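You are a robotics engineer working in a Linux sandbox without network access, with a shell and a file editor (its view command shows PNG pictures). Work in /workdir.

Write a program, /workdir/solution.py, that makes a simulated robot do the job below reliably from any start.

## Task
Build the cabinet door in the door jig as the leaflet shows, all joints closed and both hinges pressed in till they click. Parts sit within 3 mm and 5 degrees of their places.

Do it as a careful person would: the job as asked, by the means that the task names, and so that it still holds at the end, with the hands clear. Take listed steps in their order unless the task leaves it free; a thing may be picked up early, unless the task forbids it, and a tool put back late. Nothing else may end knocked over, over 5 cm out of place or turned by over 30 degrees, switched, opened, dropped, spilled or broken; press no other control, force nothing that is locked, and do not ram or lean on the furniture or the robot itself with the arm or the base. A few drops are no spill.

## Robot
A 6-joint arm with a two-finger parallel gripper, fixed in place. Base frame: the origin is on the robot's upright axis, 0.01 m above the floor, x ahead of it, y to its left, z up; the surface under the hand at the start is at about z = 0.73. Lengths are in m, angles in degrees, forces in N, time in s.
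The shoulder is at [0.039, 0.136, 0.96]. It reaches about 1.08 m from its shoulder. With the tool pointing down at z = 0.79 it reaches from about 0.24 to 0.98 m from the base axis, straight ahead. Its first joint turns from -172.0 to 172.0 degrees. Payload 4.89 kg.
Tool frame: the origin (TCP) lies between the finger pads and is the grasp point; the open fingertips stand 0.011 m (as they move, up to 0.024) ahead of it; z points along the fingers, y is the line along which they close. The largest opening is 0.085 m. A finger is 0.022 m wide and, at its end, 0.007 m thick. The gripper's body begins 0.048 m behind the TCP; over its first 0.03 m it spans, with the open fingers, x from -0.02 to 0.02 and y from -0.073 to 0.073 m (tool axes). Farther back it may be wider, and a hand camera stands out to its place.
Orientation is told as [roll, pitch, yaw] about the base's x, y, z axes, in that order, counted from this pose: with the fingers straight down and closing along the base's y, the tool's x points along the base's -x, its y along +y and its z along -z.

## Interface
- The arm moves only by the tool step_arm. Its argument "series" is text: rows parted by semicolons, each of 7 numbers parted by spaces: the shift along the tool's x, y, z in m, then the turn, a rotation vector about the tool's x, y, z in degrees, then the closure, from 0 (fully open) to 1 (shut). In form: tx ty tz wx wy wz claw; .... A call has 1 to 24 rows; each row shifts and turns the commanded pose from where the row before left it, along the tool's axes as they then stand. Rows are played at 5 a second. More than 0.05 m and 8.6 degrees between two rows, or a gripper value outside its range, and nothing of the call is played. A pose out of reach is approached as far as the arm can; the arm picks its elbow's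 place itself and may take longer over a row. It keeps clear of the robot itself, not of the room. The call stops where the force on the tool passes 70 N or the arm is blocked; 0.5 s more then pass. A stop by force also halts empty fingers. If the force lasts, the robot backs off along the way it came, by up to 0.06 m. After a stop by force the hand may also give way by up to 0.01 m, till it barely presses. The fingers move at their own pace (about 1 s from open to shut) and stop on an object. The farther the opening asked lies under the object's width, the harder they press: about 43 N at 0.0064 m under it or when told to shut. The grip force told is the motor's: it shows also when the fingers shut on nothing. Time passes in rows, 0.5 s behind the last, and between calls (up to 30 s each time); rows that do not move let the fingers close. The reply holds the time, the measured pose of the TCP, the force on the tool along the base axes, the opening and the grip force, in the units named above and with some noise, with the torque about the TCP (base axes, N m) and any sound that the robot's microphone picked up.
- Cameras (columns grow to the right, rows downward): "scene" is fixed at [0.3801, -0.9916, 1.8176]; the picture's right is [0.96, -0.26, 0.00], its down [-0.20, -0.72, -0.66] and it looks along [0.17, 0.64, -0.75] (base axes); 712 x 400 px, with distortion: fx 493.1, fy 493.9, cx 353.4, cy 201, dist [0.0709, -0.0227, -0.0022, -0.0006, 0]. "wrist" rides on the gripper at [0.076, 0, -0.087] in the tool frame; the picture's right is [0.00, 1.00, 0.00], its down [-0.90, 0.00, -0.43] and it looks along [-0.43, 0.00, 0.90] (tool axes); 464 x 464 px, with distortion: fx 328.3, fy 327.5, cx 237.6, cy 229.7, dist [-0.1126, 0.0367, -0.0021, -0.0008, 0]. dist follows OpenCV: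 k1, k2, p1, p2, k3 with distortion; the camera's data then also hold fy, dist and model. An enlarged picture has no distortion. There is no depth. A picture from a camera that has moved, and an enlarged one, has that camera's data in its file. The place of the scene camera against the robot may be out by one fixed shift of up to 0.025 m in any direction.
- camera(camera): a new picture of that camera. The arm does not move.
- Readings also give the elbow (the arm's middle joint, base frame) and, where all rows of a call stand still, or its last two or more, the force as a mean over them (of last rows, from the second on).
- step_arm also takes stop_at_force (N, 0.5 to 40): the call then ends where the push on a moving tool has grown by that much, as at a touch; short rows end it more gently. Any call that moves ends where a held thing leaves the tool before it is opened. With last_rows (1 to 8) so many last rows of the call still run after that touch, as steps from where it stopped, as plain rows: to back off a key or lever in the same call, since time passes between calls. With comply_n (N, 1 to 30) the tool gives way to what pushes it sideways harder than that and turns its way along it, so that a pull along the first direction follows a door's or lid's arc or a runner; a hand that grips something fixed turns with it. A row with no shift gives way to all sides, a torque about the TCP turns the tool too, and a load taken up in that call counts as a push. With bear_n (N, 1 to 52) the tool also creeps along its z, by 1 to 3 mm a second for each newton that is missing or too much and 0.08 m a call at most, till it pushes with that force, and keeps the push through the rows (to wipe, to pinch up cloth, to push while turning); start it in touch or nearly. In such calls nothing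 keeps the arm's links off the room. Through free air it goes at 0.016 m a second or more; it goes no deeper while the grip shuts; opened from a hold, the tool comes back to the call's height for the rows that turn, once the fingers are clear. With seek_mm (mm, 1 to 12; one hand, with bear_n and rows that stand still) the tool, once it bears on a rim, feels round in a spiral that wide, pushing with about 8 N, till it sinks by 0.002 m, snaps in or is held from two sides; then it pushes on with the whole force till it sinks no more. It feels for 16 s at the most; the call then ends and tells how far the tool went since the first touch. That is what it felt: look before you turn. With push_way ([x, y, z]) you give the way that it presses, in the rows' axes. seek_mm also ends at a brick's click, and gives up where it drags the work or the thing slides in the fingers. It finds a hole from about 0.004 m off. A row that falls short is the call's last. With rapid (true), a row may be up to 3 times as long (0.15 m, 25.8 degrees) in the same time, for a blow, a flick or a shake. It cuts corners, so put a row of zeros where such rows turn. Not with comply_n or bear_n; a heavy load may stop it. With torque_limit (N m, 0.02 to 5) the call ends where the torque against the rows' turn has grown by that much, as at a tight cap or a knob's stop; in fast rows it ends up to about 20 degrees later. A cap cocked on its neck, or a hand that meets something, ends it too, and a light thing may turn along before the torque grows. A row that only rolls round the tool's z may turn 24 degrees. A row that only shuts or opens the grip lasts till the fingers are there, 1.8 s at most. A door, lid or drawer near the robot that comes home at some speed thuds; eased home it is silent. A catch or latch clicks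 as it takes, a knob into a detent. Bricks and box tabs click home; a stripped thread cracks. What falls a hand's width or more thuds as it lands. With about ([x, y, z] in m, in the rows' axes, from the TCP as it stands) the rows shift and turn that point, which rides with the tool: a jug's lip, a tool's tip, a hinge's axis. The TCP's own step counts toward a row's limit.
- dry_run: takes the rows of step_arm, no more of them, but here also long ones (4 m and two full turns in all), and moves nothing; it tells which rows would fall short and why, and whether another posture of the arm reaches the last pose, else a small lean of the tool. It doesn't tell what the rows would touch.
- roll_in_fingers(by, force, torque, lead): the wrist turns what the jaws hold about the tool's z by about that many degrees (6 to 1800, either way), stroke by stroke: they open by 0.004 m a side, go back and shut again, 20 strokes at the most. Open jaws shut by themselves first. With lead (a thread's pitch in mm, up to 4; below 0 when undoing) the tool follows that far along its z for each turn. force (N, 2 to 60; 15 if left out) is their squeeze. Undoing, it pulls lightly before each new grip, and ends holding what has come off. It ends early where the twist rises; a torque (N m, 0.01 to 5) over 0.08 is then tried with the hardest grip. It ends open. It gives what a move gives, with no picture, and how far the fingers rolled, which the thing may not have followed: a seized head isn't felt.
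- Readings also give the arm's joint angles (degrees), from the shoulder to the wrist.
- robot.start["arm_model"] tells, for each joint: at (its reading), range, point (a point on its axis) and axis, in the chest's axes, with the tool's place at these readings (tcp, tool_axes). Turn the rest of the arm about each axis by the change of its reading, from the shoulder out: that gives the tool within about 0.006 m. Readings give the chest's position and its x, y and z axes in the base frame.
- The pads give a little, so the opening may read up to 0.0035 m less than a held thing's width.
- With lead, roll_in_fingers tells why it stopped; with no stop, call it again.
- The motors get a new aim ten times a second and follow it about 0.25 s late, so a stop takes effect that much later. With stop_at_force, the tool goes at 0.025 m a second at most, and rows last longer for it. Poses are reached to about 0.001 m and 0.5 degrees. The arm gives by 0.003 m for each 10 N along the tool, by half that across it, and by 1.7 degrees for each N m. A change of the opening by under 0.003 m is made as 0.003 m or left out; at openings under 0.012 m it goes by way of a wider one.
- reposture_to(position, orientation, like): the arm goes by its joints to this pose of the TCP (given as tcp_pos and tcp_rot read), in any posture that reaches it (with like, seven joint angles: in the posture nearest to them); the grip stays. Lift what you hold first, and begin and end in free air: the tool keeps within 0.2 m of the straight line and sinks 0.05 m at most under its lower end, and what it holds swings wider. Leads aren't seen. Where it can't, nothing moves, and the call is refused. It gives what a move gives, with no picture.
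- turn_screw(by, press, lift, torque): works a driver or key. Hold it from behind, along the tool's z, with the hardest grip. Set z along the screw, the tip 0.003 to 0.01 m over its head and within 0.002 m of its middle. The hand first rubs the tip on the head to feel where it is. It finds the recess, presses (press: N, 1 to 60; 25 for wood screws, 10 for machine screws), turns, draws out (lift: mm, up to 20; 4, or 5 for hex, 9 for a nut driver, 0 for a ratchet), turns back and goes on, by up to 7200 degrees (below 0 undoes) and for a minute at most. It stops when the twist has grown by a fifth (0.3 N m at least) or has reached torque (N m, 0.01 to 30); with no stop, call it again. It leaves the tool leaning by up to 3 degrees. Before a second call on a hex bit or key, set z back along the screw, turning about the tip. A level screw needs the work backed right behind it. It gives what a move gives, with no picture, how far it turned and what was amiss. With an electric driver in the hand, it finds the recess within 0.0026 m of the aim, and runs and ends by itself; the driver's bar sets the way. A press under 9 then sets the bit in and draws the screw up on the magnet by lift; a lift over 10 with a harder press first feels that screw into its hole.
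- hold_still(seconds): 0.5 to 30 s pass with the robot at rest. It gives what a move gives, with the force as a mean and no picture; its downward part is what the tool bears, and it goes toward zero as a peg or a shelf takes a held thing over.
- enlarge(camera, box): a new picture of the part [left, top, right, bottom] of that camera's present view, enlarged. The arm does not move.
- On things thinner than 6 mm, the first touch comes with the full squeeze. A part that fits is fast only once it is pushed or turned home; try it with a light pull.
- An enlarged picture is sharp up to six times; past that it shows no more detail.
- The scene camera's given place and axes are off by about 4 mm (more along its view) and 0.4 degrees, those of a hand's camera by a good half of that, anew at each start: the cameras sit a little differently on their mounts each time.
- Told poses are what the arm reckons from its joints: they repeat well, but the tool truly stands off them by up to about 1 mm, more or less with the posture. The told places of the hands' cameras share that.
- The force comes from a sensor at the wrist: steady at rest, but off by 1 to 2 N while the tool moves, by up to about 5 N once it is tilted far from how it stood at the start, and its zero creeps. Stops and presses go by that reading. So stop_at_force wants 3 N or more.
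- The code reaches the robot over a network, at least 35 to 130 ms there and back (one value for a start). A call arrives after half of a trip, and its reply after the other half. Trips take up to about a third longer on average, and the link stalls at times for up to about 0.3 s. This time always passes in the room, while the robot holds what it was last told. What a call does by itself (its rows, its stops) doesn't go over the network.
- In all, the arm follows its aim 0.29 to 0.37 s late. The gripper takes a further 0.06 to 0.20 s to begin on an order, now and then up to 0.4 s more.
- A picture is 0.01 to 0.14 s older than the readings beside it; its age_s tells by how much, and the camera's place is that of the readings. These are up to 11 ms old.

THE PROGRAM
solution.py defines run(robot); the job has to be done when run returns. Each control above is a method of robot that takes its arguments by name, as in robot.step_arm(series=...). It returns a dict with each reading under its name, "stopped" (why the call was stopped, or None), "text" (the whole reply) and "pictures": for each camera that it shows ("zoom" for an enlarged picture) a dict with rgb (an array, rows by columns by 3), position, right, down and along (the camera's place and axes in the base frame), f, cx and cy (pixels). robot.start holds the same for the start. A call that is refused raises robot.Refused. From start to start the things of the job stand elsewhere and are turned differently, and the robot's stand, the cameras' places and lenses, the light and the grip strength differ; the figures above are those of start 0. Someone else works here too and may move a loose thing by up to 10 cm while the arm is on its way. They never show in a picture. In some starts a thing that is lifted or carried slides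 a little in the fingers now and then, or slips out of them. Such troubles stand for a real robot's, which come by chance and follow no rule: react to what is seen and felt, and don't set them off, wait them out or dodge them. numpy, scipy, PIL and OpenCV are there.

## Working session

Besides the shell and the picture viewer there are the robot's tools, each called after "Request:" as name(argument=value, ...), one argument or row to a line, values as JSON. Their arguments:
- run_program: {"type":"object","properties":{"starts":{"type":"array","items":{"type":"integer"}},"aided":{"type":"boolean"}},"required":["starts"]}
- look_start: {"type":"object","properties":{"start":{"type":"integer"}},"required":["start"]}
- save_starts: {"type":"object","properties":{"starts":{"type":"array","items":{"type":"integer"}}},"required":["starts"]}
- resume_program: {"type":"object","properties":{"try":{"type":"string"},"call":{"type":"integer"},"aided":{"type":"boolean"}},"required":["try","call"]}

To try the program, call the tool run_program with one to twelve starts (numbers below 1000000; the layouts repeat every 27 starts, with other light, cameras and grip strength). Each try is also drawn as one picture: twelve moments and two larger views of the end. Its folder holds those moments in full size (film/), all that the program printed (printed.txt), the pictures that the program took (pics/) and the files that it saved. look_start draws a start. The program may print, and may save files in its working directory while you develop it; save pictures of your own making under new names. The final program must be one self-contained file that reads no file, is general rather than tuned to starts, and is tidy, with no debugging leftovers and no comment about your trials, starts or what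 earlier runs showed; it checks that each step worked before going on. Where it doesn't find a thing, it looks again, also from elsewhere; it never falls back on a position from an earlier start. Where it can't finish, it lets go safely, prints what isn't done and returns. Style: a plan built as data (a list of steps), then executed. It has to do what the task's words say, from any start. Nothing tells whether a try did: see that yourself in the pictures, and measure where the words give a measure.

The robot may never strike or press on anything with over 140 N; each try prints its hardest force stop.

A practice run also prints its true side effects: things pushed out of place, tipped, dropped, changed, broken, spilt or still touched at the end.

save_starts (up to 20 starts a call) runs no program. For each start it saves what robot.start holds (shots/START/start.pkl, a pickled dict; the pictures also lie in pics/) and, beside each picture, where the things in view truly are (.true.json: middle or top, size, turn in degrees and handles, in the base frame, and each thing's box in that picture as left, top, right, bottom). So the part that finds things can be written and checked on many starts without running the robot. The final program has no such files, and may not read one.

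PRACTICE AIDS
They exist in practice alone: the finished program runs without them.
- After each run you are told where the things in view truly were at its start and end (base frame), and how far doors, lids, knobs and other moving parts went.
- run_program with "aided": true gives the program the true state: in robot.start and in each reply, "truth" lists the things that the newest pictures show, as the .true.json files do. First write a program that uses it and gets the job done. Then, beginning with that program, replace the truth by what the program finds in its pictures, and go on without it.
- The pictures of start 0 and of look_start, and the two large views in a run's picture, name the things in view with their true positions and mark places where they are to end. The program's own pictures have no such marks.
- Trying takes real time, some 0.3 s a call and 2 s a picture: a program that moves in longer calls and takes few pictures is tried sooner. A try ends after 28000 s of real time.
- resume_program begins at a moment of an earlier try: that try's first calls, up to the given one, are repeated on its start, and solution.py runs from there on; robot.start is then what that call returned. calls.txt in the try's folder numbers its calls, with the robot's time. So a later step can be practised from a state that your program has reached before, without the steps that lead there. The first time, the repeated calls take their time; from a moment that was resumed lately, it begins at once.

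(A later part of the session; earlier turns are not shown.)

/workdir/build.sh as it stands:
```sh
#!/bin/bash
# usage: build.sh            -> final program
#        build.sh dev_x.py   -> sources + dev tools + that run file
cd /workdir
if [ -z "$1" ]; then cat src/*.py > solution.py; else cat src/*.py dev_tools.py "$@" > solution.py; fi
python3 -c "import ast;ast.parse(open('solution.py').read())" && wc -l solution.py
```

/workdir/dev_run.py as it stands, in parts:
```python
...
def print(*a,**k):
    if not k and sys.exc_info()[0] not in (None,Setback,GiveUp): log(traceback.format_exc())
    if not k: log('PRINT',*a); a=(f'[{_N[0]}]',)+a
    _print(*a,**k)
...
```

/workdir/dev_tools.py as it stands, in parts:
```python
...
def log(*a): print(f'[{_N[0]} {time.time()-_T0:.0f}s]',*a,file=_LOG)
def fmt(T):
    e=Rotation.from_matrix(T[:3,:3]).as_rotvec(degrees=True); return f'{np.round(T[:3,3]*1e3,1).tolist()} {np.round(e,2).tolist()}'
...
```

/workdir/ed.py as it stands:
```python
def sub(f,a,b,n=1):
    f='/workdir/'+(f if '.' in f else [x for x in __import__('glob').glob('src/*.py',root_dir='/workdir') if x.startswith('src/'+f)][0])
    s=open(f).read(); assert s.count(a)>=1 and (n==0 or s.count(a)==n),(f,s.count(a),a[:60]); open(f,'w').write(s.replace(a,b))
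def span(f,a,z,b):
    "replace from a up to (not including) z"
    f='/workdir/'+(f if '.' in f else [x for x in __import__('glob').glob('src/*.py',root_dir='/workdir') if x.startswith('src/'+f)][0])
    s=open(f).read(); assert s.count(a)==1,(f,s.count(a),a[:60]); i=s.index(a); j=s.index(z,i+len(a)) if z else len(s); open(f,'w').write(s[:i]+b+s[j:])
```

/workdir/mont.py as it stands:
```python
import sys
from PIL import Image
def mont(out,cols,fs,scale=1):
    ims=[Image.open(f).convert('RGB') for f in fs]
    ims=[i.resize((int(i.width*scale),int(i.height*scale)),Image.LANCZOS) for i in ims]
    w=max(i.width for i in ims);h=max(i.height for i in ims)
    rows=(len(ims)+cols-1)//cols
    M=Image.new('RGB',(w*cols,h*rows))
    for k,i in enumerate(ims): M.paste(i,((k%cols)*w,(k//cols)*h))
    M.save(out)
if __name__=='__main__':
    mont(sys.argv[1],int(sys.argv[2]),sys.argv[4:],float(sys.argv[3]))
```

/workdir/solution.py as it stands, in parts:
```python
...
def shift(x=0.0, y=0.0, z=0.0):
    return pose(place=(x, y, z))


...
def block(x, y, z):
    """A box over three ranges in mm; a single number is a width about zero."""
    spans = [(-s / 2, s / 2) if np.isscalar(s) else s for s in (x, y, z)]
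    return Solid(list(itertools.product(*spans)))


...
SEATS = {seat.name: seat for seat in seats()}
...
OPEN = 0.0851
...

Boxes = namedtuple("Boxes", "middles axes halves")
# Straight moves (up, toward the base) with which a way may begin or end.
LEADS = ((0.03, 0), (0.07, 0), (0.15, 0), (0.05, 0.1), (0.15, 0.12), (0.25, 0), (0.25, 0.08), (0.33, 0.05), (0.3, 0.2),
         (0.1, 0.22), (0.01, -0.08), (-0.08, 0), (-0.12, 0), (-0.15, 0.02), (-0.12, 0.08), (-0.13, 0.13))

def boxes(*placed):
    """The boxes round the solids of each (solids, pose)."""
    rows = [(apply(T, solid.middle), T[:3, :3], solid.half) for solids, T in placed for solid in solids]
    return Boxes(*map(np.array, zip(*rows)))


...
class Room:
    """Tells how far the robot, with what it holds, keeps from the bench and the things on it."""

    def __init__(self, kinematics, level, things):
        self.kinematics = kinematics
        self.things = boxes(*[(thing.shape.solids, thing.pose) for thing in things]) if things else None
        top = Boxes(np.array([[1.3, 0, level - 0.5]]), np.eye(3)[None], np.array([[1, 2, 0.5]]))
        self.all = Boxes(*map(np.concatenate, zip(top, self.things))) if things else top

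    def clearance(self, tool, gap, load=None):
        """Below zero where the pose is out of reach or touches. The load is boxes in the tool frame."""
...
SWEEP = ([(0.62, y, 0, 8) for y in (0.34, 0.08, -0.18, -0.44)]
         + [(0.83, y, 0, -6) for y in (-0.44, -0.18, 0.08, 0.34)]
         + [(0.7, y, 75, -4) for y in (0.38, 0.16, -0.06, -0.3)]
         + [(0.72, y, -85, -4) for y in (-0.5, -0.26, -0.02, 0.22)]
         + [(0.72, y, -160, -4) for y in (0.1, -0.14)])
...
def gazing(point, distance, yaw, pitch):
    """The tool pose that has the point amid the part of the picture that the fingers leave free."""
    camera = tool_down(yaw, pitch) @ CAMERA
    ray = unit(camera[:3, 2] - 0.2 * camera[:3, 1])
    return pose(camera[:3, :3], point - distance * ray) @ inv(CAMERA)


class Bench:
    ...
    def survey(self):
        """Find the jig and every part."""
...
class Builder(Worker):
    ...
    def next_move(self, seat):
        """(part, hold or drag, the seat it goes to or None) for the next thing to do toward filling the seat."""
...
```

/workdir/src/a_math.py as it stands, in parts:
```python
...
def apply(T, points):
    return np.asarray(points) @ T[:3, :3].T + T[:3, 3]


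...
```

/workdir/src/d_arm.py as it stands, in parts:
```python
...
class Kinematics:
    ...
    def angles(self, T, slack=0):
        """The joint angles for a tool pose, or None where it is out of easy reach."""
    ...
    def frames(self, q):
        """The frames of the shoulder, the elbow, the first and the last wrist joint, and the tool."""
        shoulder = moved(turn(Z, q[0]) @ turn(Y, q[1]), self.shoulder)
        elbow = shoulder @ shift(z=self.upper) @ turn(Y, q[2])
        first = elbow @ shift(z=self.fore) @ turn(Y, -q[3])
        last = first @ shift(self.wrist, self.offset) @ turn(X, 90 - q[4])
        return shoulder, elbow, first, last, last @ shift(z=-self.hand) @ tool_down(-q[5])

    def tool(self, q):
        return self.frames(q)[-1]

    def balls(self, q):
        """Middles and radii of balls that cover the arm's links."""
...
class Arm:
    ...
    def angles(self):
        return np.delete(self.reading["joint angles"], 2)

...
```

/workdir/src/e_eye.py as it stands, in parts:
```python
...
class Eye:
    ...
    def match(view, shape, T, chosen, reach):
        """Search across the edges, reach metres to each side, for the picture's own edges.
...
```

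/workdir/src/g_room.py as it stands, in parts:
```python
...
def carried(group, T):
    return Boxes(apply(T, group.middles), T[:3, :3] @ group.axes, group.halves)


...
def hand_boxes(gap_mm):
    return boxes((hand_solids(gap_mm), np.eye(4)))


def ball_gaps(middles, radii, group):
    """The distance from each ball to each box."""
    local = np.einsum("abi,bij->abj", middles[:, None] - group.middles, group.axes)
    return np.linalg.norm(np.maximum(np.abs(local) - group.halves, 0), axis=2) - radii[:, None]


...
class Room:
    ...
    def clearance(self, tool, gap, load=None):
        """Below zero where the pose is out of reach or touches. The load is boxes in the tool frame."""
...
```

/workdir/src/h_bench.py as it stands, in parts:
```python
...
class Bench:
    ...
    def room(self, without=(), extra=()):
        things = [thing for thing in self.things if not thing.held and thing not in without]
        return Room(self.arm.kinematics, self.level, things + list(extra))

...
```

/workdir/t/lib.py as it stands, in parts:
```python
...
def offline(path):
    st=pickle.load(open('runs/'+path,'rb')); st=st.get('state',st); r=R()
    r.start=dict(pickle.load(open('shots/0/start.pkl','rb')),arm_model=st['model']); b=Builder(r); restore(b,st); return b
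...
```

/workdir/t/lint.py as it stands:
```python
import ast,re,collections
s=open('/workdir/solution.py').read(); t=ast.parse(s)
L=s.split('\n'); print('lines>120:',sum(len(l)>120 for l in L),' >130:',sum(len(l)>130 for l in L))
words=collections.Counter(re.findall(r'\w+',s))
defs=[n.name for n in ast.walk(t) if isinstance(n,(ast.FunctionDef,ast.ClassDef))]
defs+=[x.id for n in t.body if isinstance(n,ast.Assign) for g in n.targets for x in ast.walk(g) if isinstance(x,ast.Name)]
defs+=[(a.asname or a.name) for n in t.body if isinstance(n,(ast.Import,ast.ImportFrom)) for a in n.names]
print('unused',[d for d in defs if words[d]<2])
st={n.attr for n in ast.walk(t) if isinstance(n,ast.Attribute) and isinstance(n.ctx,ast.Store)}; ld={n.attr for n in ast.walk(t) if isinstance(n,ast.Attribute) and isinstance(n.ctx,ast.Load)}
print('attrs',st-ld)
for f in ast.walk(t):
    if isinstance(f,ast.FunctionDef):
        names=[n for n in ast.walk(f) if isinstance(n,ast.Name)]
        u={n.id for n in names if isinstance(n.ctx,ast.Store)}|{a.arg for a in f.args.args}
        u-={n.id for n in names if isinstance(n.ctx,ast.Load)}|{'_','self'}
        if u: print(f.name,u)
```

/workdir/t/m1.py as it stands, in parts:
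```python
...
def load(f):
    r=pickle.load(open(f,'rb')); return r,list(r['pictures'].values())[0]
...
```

```bash
cd /workdir && sed -n '/^class Kinematics/,/^class Arm/p' src/d_arm.py; grep -h "would meet\|out of reach" runs/04[2-8]_start*/log.txt | cut -c1-220; grep -l "would meet\|out of reach" runs/0[34]*_start*/log.txt; cat > /tmp/a.py <<'E'
exec(open('/workdir/t/lib.py').read())
b=offline('048_start48/ck647.pkl'); k=b.arm.kinematics
q=k.angles(b.arm.aim,10); print(fmt(b.arm.aim),q,k.low,k.high,b.room().clearance(b.arm.aim,0.036))
m,r=k.balls(q); hand=carried(hand_boxes(36),b.arm.aim); print(ball_gaps(m,r,hand).min(1))
E
python3 /tmp/a.py
```

```text
class Kinematics:
    """Joint angles (degrees) against tool poses, elbow up and wrist not flipped."""

    def __init__(self, start):
        model = start["arm_model"]
        point, axis = np.array(model["point"]), np.array(model["axis"])
        sideways = axis[1]

        def length(a, b):
            return np.linalg.norm(np.cross(point[b] - point[a], sideways))

        self.shoulder = point[0] + start["chest position"]
        self.upper, self.fore = length(1, 3), length(3, 4)
        self.wrist = (point[5] - point[6]) @ axis[5]
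        self.offset = (point[6] - point[0]) @ sideways
        self.hand = (model["tcp"] - point[5]) @ axis[6]
        self.low, self.high = np.delete(np.array(model["range"]), 2, 0).T + [[4], [-4]]
        self.low[2], self.high[2] = 14, 150
        self.low[3] = 15
        self.low[5], self.high[5] = self.low[5] - 2, self.high[5] + 2
        self.low[4], self.high[4] = 22, 158

    def angles(self, T, slack=0):
        """The joint angles for a tool pose, or None where it is out of easy reach."""
        w = T[:3, 3] - self.hand * T[:3, 2] - self.shoulder
        span = np.hypot(w[0], w[1])
        if span < 0.22:
            return None
        base = heading(w) - np.degrees(np.arcsin(self.offset / span))
        M = turn(Z, -base)[:3, :3] @ T[:3, :3] * [-1, 1, -1]
        lean, roll = np.arctan2(M[0, 2], M[2, 2]), np.arctan2(M[1, 0], M[1, 1])
        swing = -np.arcsin(np.clip(M[1, 2], -1, 1))
        out = np.sqrt(span ** 2 - self.offset ** 2) - self.wrist * np.cos(lean)
        up = w[2] + self.wrist * np.sin(lean)
        cosine = (out ** 2 + up ** 2 - self.upper ** 2 - self.fore ** 2) / (2 * self.upper * self.fore)
        if abs(cosine) > 1:
            return None
        elbow = np.arccos(cosine)
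        lift = np.arctan2(out, up) - np.arctan2(self.fore * np.sin(elbow), self.upper + self.fore * cosine)
        q = np.r_[base, np.degrees([lift, elbow, lift + elbow - lean, np.pi / 2 - swing, -roll])]
        return q if np.all(q >= self.low - slack) and np.all(q <= self.high + slack) else None

    def frames(self, q):
        """The frames of the shoulder, the elbow, the first and the last wrist joint, and the tool."""
        shoulder = moved(turn(Z, q[0]) @ turn(Y, q[1]), self.shoulder)
        elbow = shoulder @ shift(z=self.upper) @ turn(Y, q[2])
        first = elbow @ shift(z=self.fore) @ turn(Y, -q[3])
        last = first @ shift(self.wrist, self.offset) @ turn(X, 90 - q[4])
        return shoulder, elbow, first, last, last @ shift(z=-self.hand) @ tool_down(-q[5])

    def tool(self, q):
        return self.frames(q)[-1]

    def balls(self, q):
        """Middles and radii of balls that cover the arm's links."""
        _, elbow, first, last, _ = self.frames(q)
        links = [(elbow, (0, 0, 0), (0, 0.14, 0), 3), (elbow, (0, 0.007, 0.06), (0, 0.007, self.fore - 0.03), 9),
                 (first, (0, -0.02, 0), (0, 0.1, 0), 5), (first, (-0.025, self.offset, 0), (0.07, self.offset, 0), 4),
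                 (last, (0, 0, 0.025), (0, 0, -0.065), 4)]
        middles = np.vstack([apply(frame, np.linspace(*run)) for frame, *run in links])
        return middles, np.r_[[0.07] * 3, [0.052] * 11, [0.045] * 11]


class Arm:
[647 1569s]    ! out of reach, approached as far as the arm can: row 1 (row 1: the arm would meet the robot's body; short by 0.003 m and 3.0 degrees) [1.3, -0.7, -0.7] 0.0361
runs/032_start29/log.txt
runs/041_start59/log.txt
runs/048_start48/log.txt
[493.7, -220.7, 801.3] [153.95, 6.47, 89.09] [-69.896  47.713 149.348 227.456  35.298 121.289] [-166.  -91.   14.   15.   22. -173.] [166. 108. 150. 269. 158. 173.] 0.028871756274571444
[ 0.29   0.261  0.245  0.258  0.231  0.207  0.186  0.168  0.154  0.139  0.125  0.117  0.142  0.114  0.093  0.067  0.044  0.043  0.018  0.003  0.001  0.026 -0.004 -0.034
 -0.045]
```

```bash
cd /workdir && grep -h -A3 "would meet\|out of reach" runs/032_start29/log.txt runs/041_start59/log.txt | cut -c1-200 | head -20; cat > /tmp/a.py <<'E'
exec(open('/workdir/t/lib.py').read())
def upper_gap(k,q,gap=36):
    sh=k.frames(q)[0]; U=apply(sh,np.linspace((0,0.136,0),(0,0.136,k.upper),30)); m,r=k.balls(q)
    d=(np.linalg.norm(m[12:,None]-U,axis=2)-r[12:,None]); i=np.unravel_index(d.argmin(),d.shape)
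    hand=carried(hand_boxes(gap),k.tool(q))
    return d.min(),i,ball_gaps(U,np.zeros(30),hand).min()
for run in ('048_start48','032_start29','041_start59'):
    ns=[int(re.match(r'\[(\d+)',l)[1]) for l in open(f'runs/{run}/log.txt') if 'would meet' in l]
    for n in ns[:3]:
        try: b=offline(f'{run}/ck{n}.pkl')
        except Exception as e: print(run,n,e); continue
        k=b.arm.kinematics; q=k.angles(b.arm.aim,20); print(run,n,fmt(b.arm.aim),q,upper_gap(k,q))
print(k.shoulder,k.upper,k.fore,k.offset,k.wrist,k.hand)
E
python3 /tmp/a.py
```

```text
[799 1324s]    ! out of reach, approached as far as the arm can: row 4 (row 4: joint 3 at its end (1 is at the shoulder); short by 0.007 m and 0.0 degrees) [-0.4, -0.3, 3.1] 0.006
[799 1324s]   feed False [789.9, -619.1, 796.7] [-105.91, 138.29, -10.67] F [-0.4 -0.3  3.1] T [-0.05  0.26  0.04] cpu 0
[809 1334s]   next_move slat seat=True cost 3.3 grip [-20.0, 0.0, 28.0] [0.0, 180.0, 0.0] open 24 rock 0 cpu 0
[816 1341s]   refresh slat [792.5, -618.7, 769.7] [-106.14, 138.47, -10.71] [-0.5, 0.3, 1.7] cpu 0
--
[974 2975s]    ! out of reach, approached as far as the arm can: row 1 (row 1: joint 3 at its end (1 is at the shoulder); short by 0.004 m and 0.0 degrees) [-11.4, -1.2, 1.9] 0.018
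[976 2979s]    ! out of reach, approached as far as the arm can: row 1 (row 1: joint 3 at its end (1 is at the shoulder); short by 0.003 m and 0.0 degrees) [-13.1, -1.4, 3.4] 0.018
[979 2987s]    ! out of reach, approached as far as the arm can: row 2 (row 2: joint 3 at its end (1 is at the shoulder); short by 0.004 m and 0.0 degrees) [-16.6, -2.3, 5.6] 0.018
[981 2991s]    ! out of reach, approached as far as the arm can: row 1 (row 1: joint 3 at its end (1 is at the shoulder); short by 0.003 m and 0.0 degrees) [-16.9, -2.6, 6.0] 0.018
[983 2995s]    ! out of reach, approached as far as the arm can: row 1 (row 1: joint 3 at its end (1 is at the shoulder); short by 0.003 m and 0.0 degrees) [-18.7, -3.8, 8.4] 0.018
[985 3000s]    ! out of reach, approached as far as the arm can: row 1 (row 1: joint 3 at its end (1 is at the shoulder); short by 0.003 m and 1.0 degrees) [-21.7, -4.5, 7.5] 0.018
[987 3005s]    ! out of reach, approached as far as the arm can: row 2 (row 2: joint 3 at its end (1 is at the shoulder); short by 0.004 m and 1.0 degrees) [-21.0, -3.9, 10.2] 0.018
[990 3015s]    ! out of reach, approached as far as the arm can: row 2 (row 2: joint 3 at its end (1 is at the shoulder); short by 0.004 m and 0.0 degrees) [-22.5, -4.6, 11.9] 0.018
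[992 3019s]    ! out of reach, approached as far as the arm can: row 1 (row 1: joint 3 at its end (1 is at the shoulder); short by 0.004 m and 0.0 degrees) [-24.4, -5.0, 13.7] 0.018
[1000 3051s]   press False [103.8, -22.4, 220.4] [-2.48, -0.17, 0.15] [-0.4, 0.4, 6.0] cpu 5
[1005 3057s]    door [-0.1, 0.1, 0.7] [0.01, -0.09, 0.02] side [-0.3 -0.3 -0.1] [[0.8, -0.8, 0.0], [-1.4, -5.3, -0.1], [-1.0, -5.2, -0.1], [-0.0, -5.5, -0.1], [-0.8, -10.0, -0.3]]
[1005 3062s]    held cup hinge [-0.1, -0.5, 0.3] [-0.24, 0.41, -0.08] 0.67/0.70 err [0.1, -1.2, 1.1]  cpu 2
--
[1024 3105s]    ! out of reach, approached as far as the arm can: row 23 (row 23: joint 3 at its end (1 is at the shoulder); short by 0.003 m and 0.0 degrees) [-4.6, -1.6, -1.4] 0.018
[1024 3105s]   feed False [814.0, -210.9, 998.4] [176.8, 0.52, -32.45] F [-4.6 -1.6 -1.4] T [ 0.12  0.07 -0.07] cpu 0
048_start48 647 [493.7, -220.7, 801.3] [153.95, 6.47, 89.09] [-69.896  47.713 149.348 227.456  35.298 121.289] (np.float64(0.14973746086103784), (np.int64(5), np.int64(4)), np.float64(0.212943954332511))
[0.06 0.   0.96] 0.42502402822299146 0.391936455582295 0.1339821 0.09999604 0.24198428
```

```bash
cd /workdir && cat > /tmp/a.py <<'E'
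exec(open('/workdir/t/lib.py').read())
b=offline('048_start48/ck647.pkl'); k=b.arm.kinematics
q=k.angles(b.arm.aim,10); m,r=k.balls(q)
for a,c in zip(m,r): print(a,c,'%.3f'%(np.hypot(*a[:2])-c),'%.3f'%(np.hypot(a[0]-.06,a[1])-c))
E
python3 /tmp/a.py; grep -n "^64[4-8] " runs/048_start48/calls.txt; python3 mont.py t/a.png 2 0.9 shots/21/pics/000_scene.png shots/25/pics/000_scene.png shots/18/pics/000_scene.png shots/22/pics/000_scene.png
```

```text
[ 0.168 -0.295  1.246] 0.07 0.270 0.244
[ 0.234 -0.271  1.246] 0.07 0.288 0.252
[ 0.299 -0.247  1.246] 0.07 0.318 0.274
[ 0.168 -0.276  1.189] 0.052 0.272 0.245
[ 0.165 -0.266  1.153] 0.052 0.261 0.234
[ 0.161 -0.255  1.116] 0.052 0.250 0.223
[ 0.157 -0.245  1.08 ] 0.052 0.239 0.212
[ 0.153 -0.235  1.044] 0.052 0.228 0.200
[ 0.149 -0.224  1.008] 0.052 0.217 0.189
[ 0.146 -0.214  0.972] 0.052 0.207 0.178
[ 0.142 -0.203  0.936] 0.052 0.196 0.167
[ 0.138 -0.193  0.9  ] 0.052 0.185 0.156
[ 0.11  -0.194  0.871] 0.052 0.171 0.148
[ 0.138 -0.184  0.871] 0.052 0.178 0.148
[ 0.166 -0.173  0.871] 0.045 0.195 0.158
[ 0.194 -0.163  0.871] 0.045 0.209 0.166
[ 0.222 -0.153  0.871] 0.045 0.225 0.178
[ 0.247 -0.121  0.859] 0.045 0.230 0.178
[ 0.256 -0.147  0.875] 0.045 0.250 0.200
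[ 0.266 -0.172  0.891] 0.045 0.272 0.223
[ 0.275 -0.198  0.907] 0.045 0.294 0.247
[ 0.262 -0.222  0.934] 0.045 0.299 0.256
[ 0.288 -0.222  0.919] 0.045 0.319 0.273
[ 0.314 -0.222  0.904] 0.045 0.340 0.292
[ 0.34  -0.222  0.889] 0.045 0.361 0.312
644:644 1096.0 s enlarge
645:645 1102.2 s step_arm
646:646 1107.8 s step_arm
647:647 1108.7 s step_arm
648:648 1110.1 s step_arm
```

View /workdir/t/a.png

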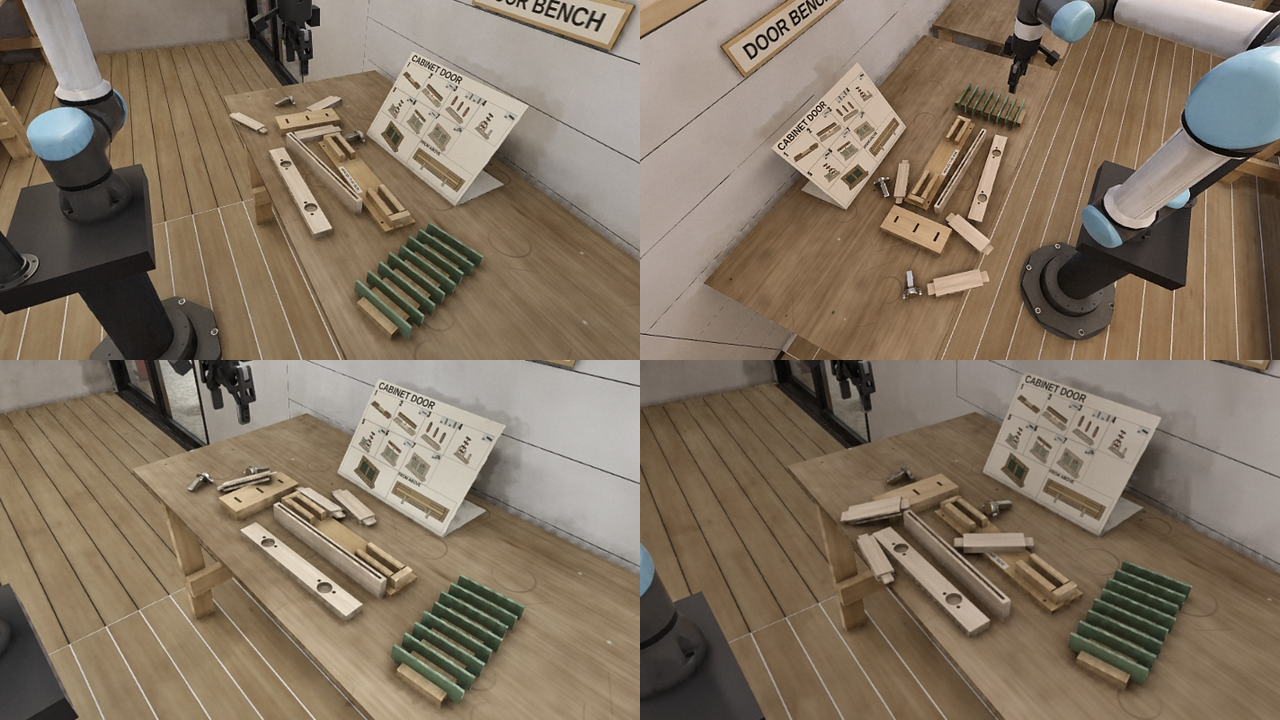

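```bash
cd /workdir && python3 - <<'E'
import pickle,numpy as np
for s,pts in ((21,[(141,158),(152,250),(22,186),(0,288)]),(25,[(1103-640,161),(1189-640,180),(1186-640,271),(1083-640,246)])):
    st=pickle.load(open(f'shots/{s}/start.pkl','rb')); p=st['pictures']['scene']; z=st['chest position'][2]-0.1625
    for u,v in pts:
        u,v=u/.9,v/.9; d=np.array(p['along'])+(u-p['cx'])/p['f']*np.array(p['right'])+(v-p['cy'])/p['f']*np.array(p['down'])
        print(s,z,(np.array(p['position'])+d*(z-p['position'][2])/d[2]).round(3))
E
grep -n "\.all\b" src/*.py | grep -v "self.all(\|np.all(\|\.all(" ; grep -n "Room(" src/*.py
```

```text
21 0.7976 [0.158 0.159 0.798]
21 0.7976 [ 0.168 -0.226  0.798]
21 0.7976 [-0.145  0.146  0.798]
21 0.7976 [-0.123 -0.21   0.798]
25 0.7974 [ 0.164 -0.212  0.797]
25 0.7974 [-0.123 -0.26   0.797]
25 0.7974 [-0.135  0.082  0.797]
25 0.7974 [0.154 0.137 0.797]
src/g_room.py:54:        self.all = Boxes(*map(np.concatenate, zip(top, self.things))) if things else top
src/g_room.py:63:        gaps = [ball_gaps(middles, radii, self.all).min() - 5 * MM, box_gap(hand, self.all),
src/g_room.py:67:            gaps += [box_gap(load, self.all), ball_gaps(middles, radii, load).min() - 4 * MM]
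src/h_bench.py:212:        depth = -box_gap(boxes_of(thing), room.all)
src/h_bench.py:68:        return Room(self.arm.kinematics, self.level, things + list(extra))
```

```bash
cd /workdir && cat > /tmp/e.py <<'E'
from ed import *
sub('g','''    """Tells how far the robot, with what it holds, keeps from the bench and the things on it."""
''','''    """Tells how far the arm, with what it holds, keeps from its own stand, the bench and the things on that."""
''')
sub('g','''        top = Boxes(np.array([[1.3, 0, level - 0.5]]), np.eye(3)[None], np.array([[1, 2, 0.5]]))
        self.all = Boxes(*map(np.concatenate, zip(top, self.things))) if things else top
''','''        fixed = boxes(([BENCH], shift(z=level)), ([ROBOT_STAND], shift(*kinematics.shoulder)))
        self.all = Boxes(*map(np.concatenate, zip(fixed, self.things))) if things else fixed
''')
sub('g','''Boxes = namedtuple("Boxes", "middles axes halves")
''','''Boxes = namedtuple("Boxes", "middles axes halves")
BENCH = block((300, 2300), 4000, (-1000, 0))
ROBOT_STAND = block((-220, 120), 480, (-220, -141))
''')
E
PYTHONPATH=. python3 /tmp/e.py; grep -n "\bBENCH\b" src/*.py; cat > /tmp/a.py <<'E'
exec(open('/workdir/t/lib.py').read())
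b=offline('048_start48/ck647.pkl'); print(b.room().clearance(b.arm.aim,0.036))
b=offline('048_start48/rec638.pkl'); t0=time.time(); r=b.next_move(SEATS['right hinge']); print(fmt(r[0].pose),r[1].cost,time.time()-t0); print(b.room().clearance(r[1].start,0.036), b.arm.kinematics.angles(r[1].start))
for run in sorted(glob.glob('runs/048_start*')):
    b=offline(run[5:]+'/survey.pkl'); room=b.room()
    print(run,sum(room.clearance(gazing((x,y,.74),.43,yaw,p),OPEN)>0.01 for x,y,yaw,p in SWEEP),end='; ')
E
python3 /tmp/a.py; ./build.sh && python3 t/lint.py && cp -r src bak/049 && cp solution.py bak/solution_049.py
```

```text
src/g_room.py:4:BENCH = block((300, 2300), 4000, (-1000, 0))
src/g_room.py:55:        fixed = boxes(([BENCH], shift(z=level)), ([ROBOT_STAND], shift(*kinematics.shoulder)))
-0.0047128676078450225
[714.3, 420.3, 759.1] [12.46, -11.65, -87.46] 0.5 0.050894975662231445
0.03661735261137825 [  32.482   43.919  108.186  193.356  111.027 -157.4  ]
runs/048_start20 18; runs/048_start44 18; runs/048_start45 18; runs/048_start46 18; runs/048_start47 18; runs/048_start48 18; runs/048_start49 18; runs/048_start50 18; runs/048_start51 18; runs/048_start52 18; runs/048_start53 18; runs/048_start74 18; 2418 solution.py
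lines>120: 0  >130: 0
unused []
attrs set()
```

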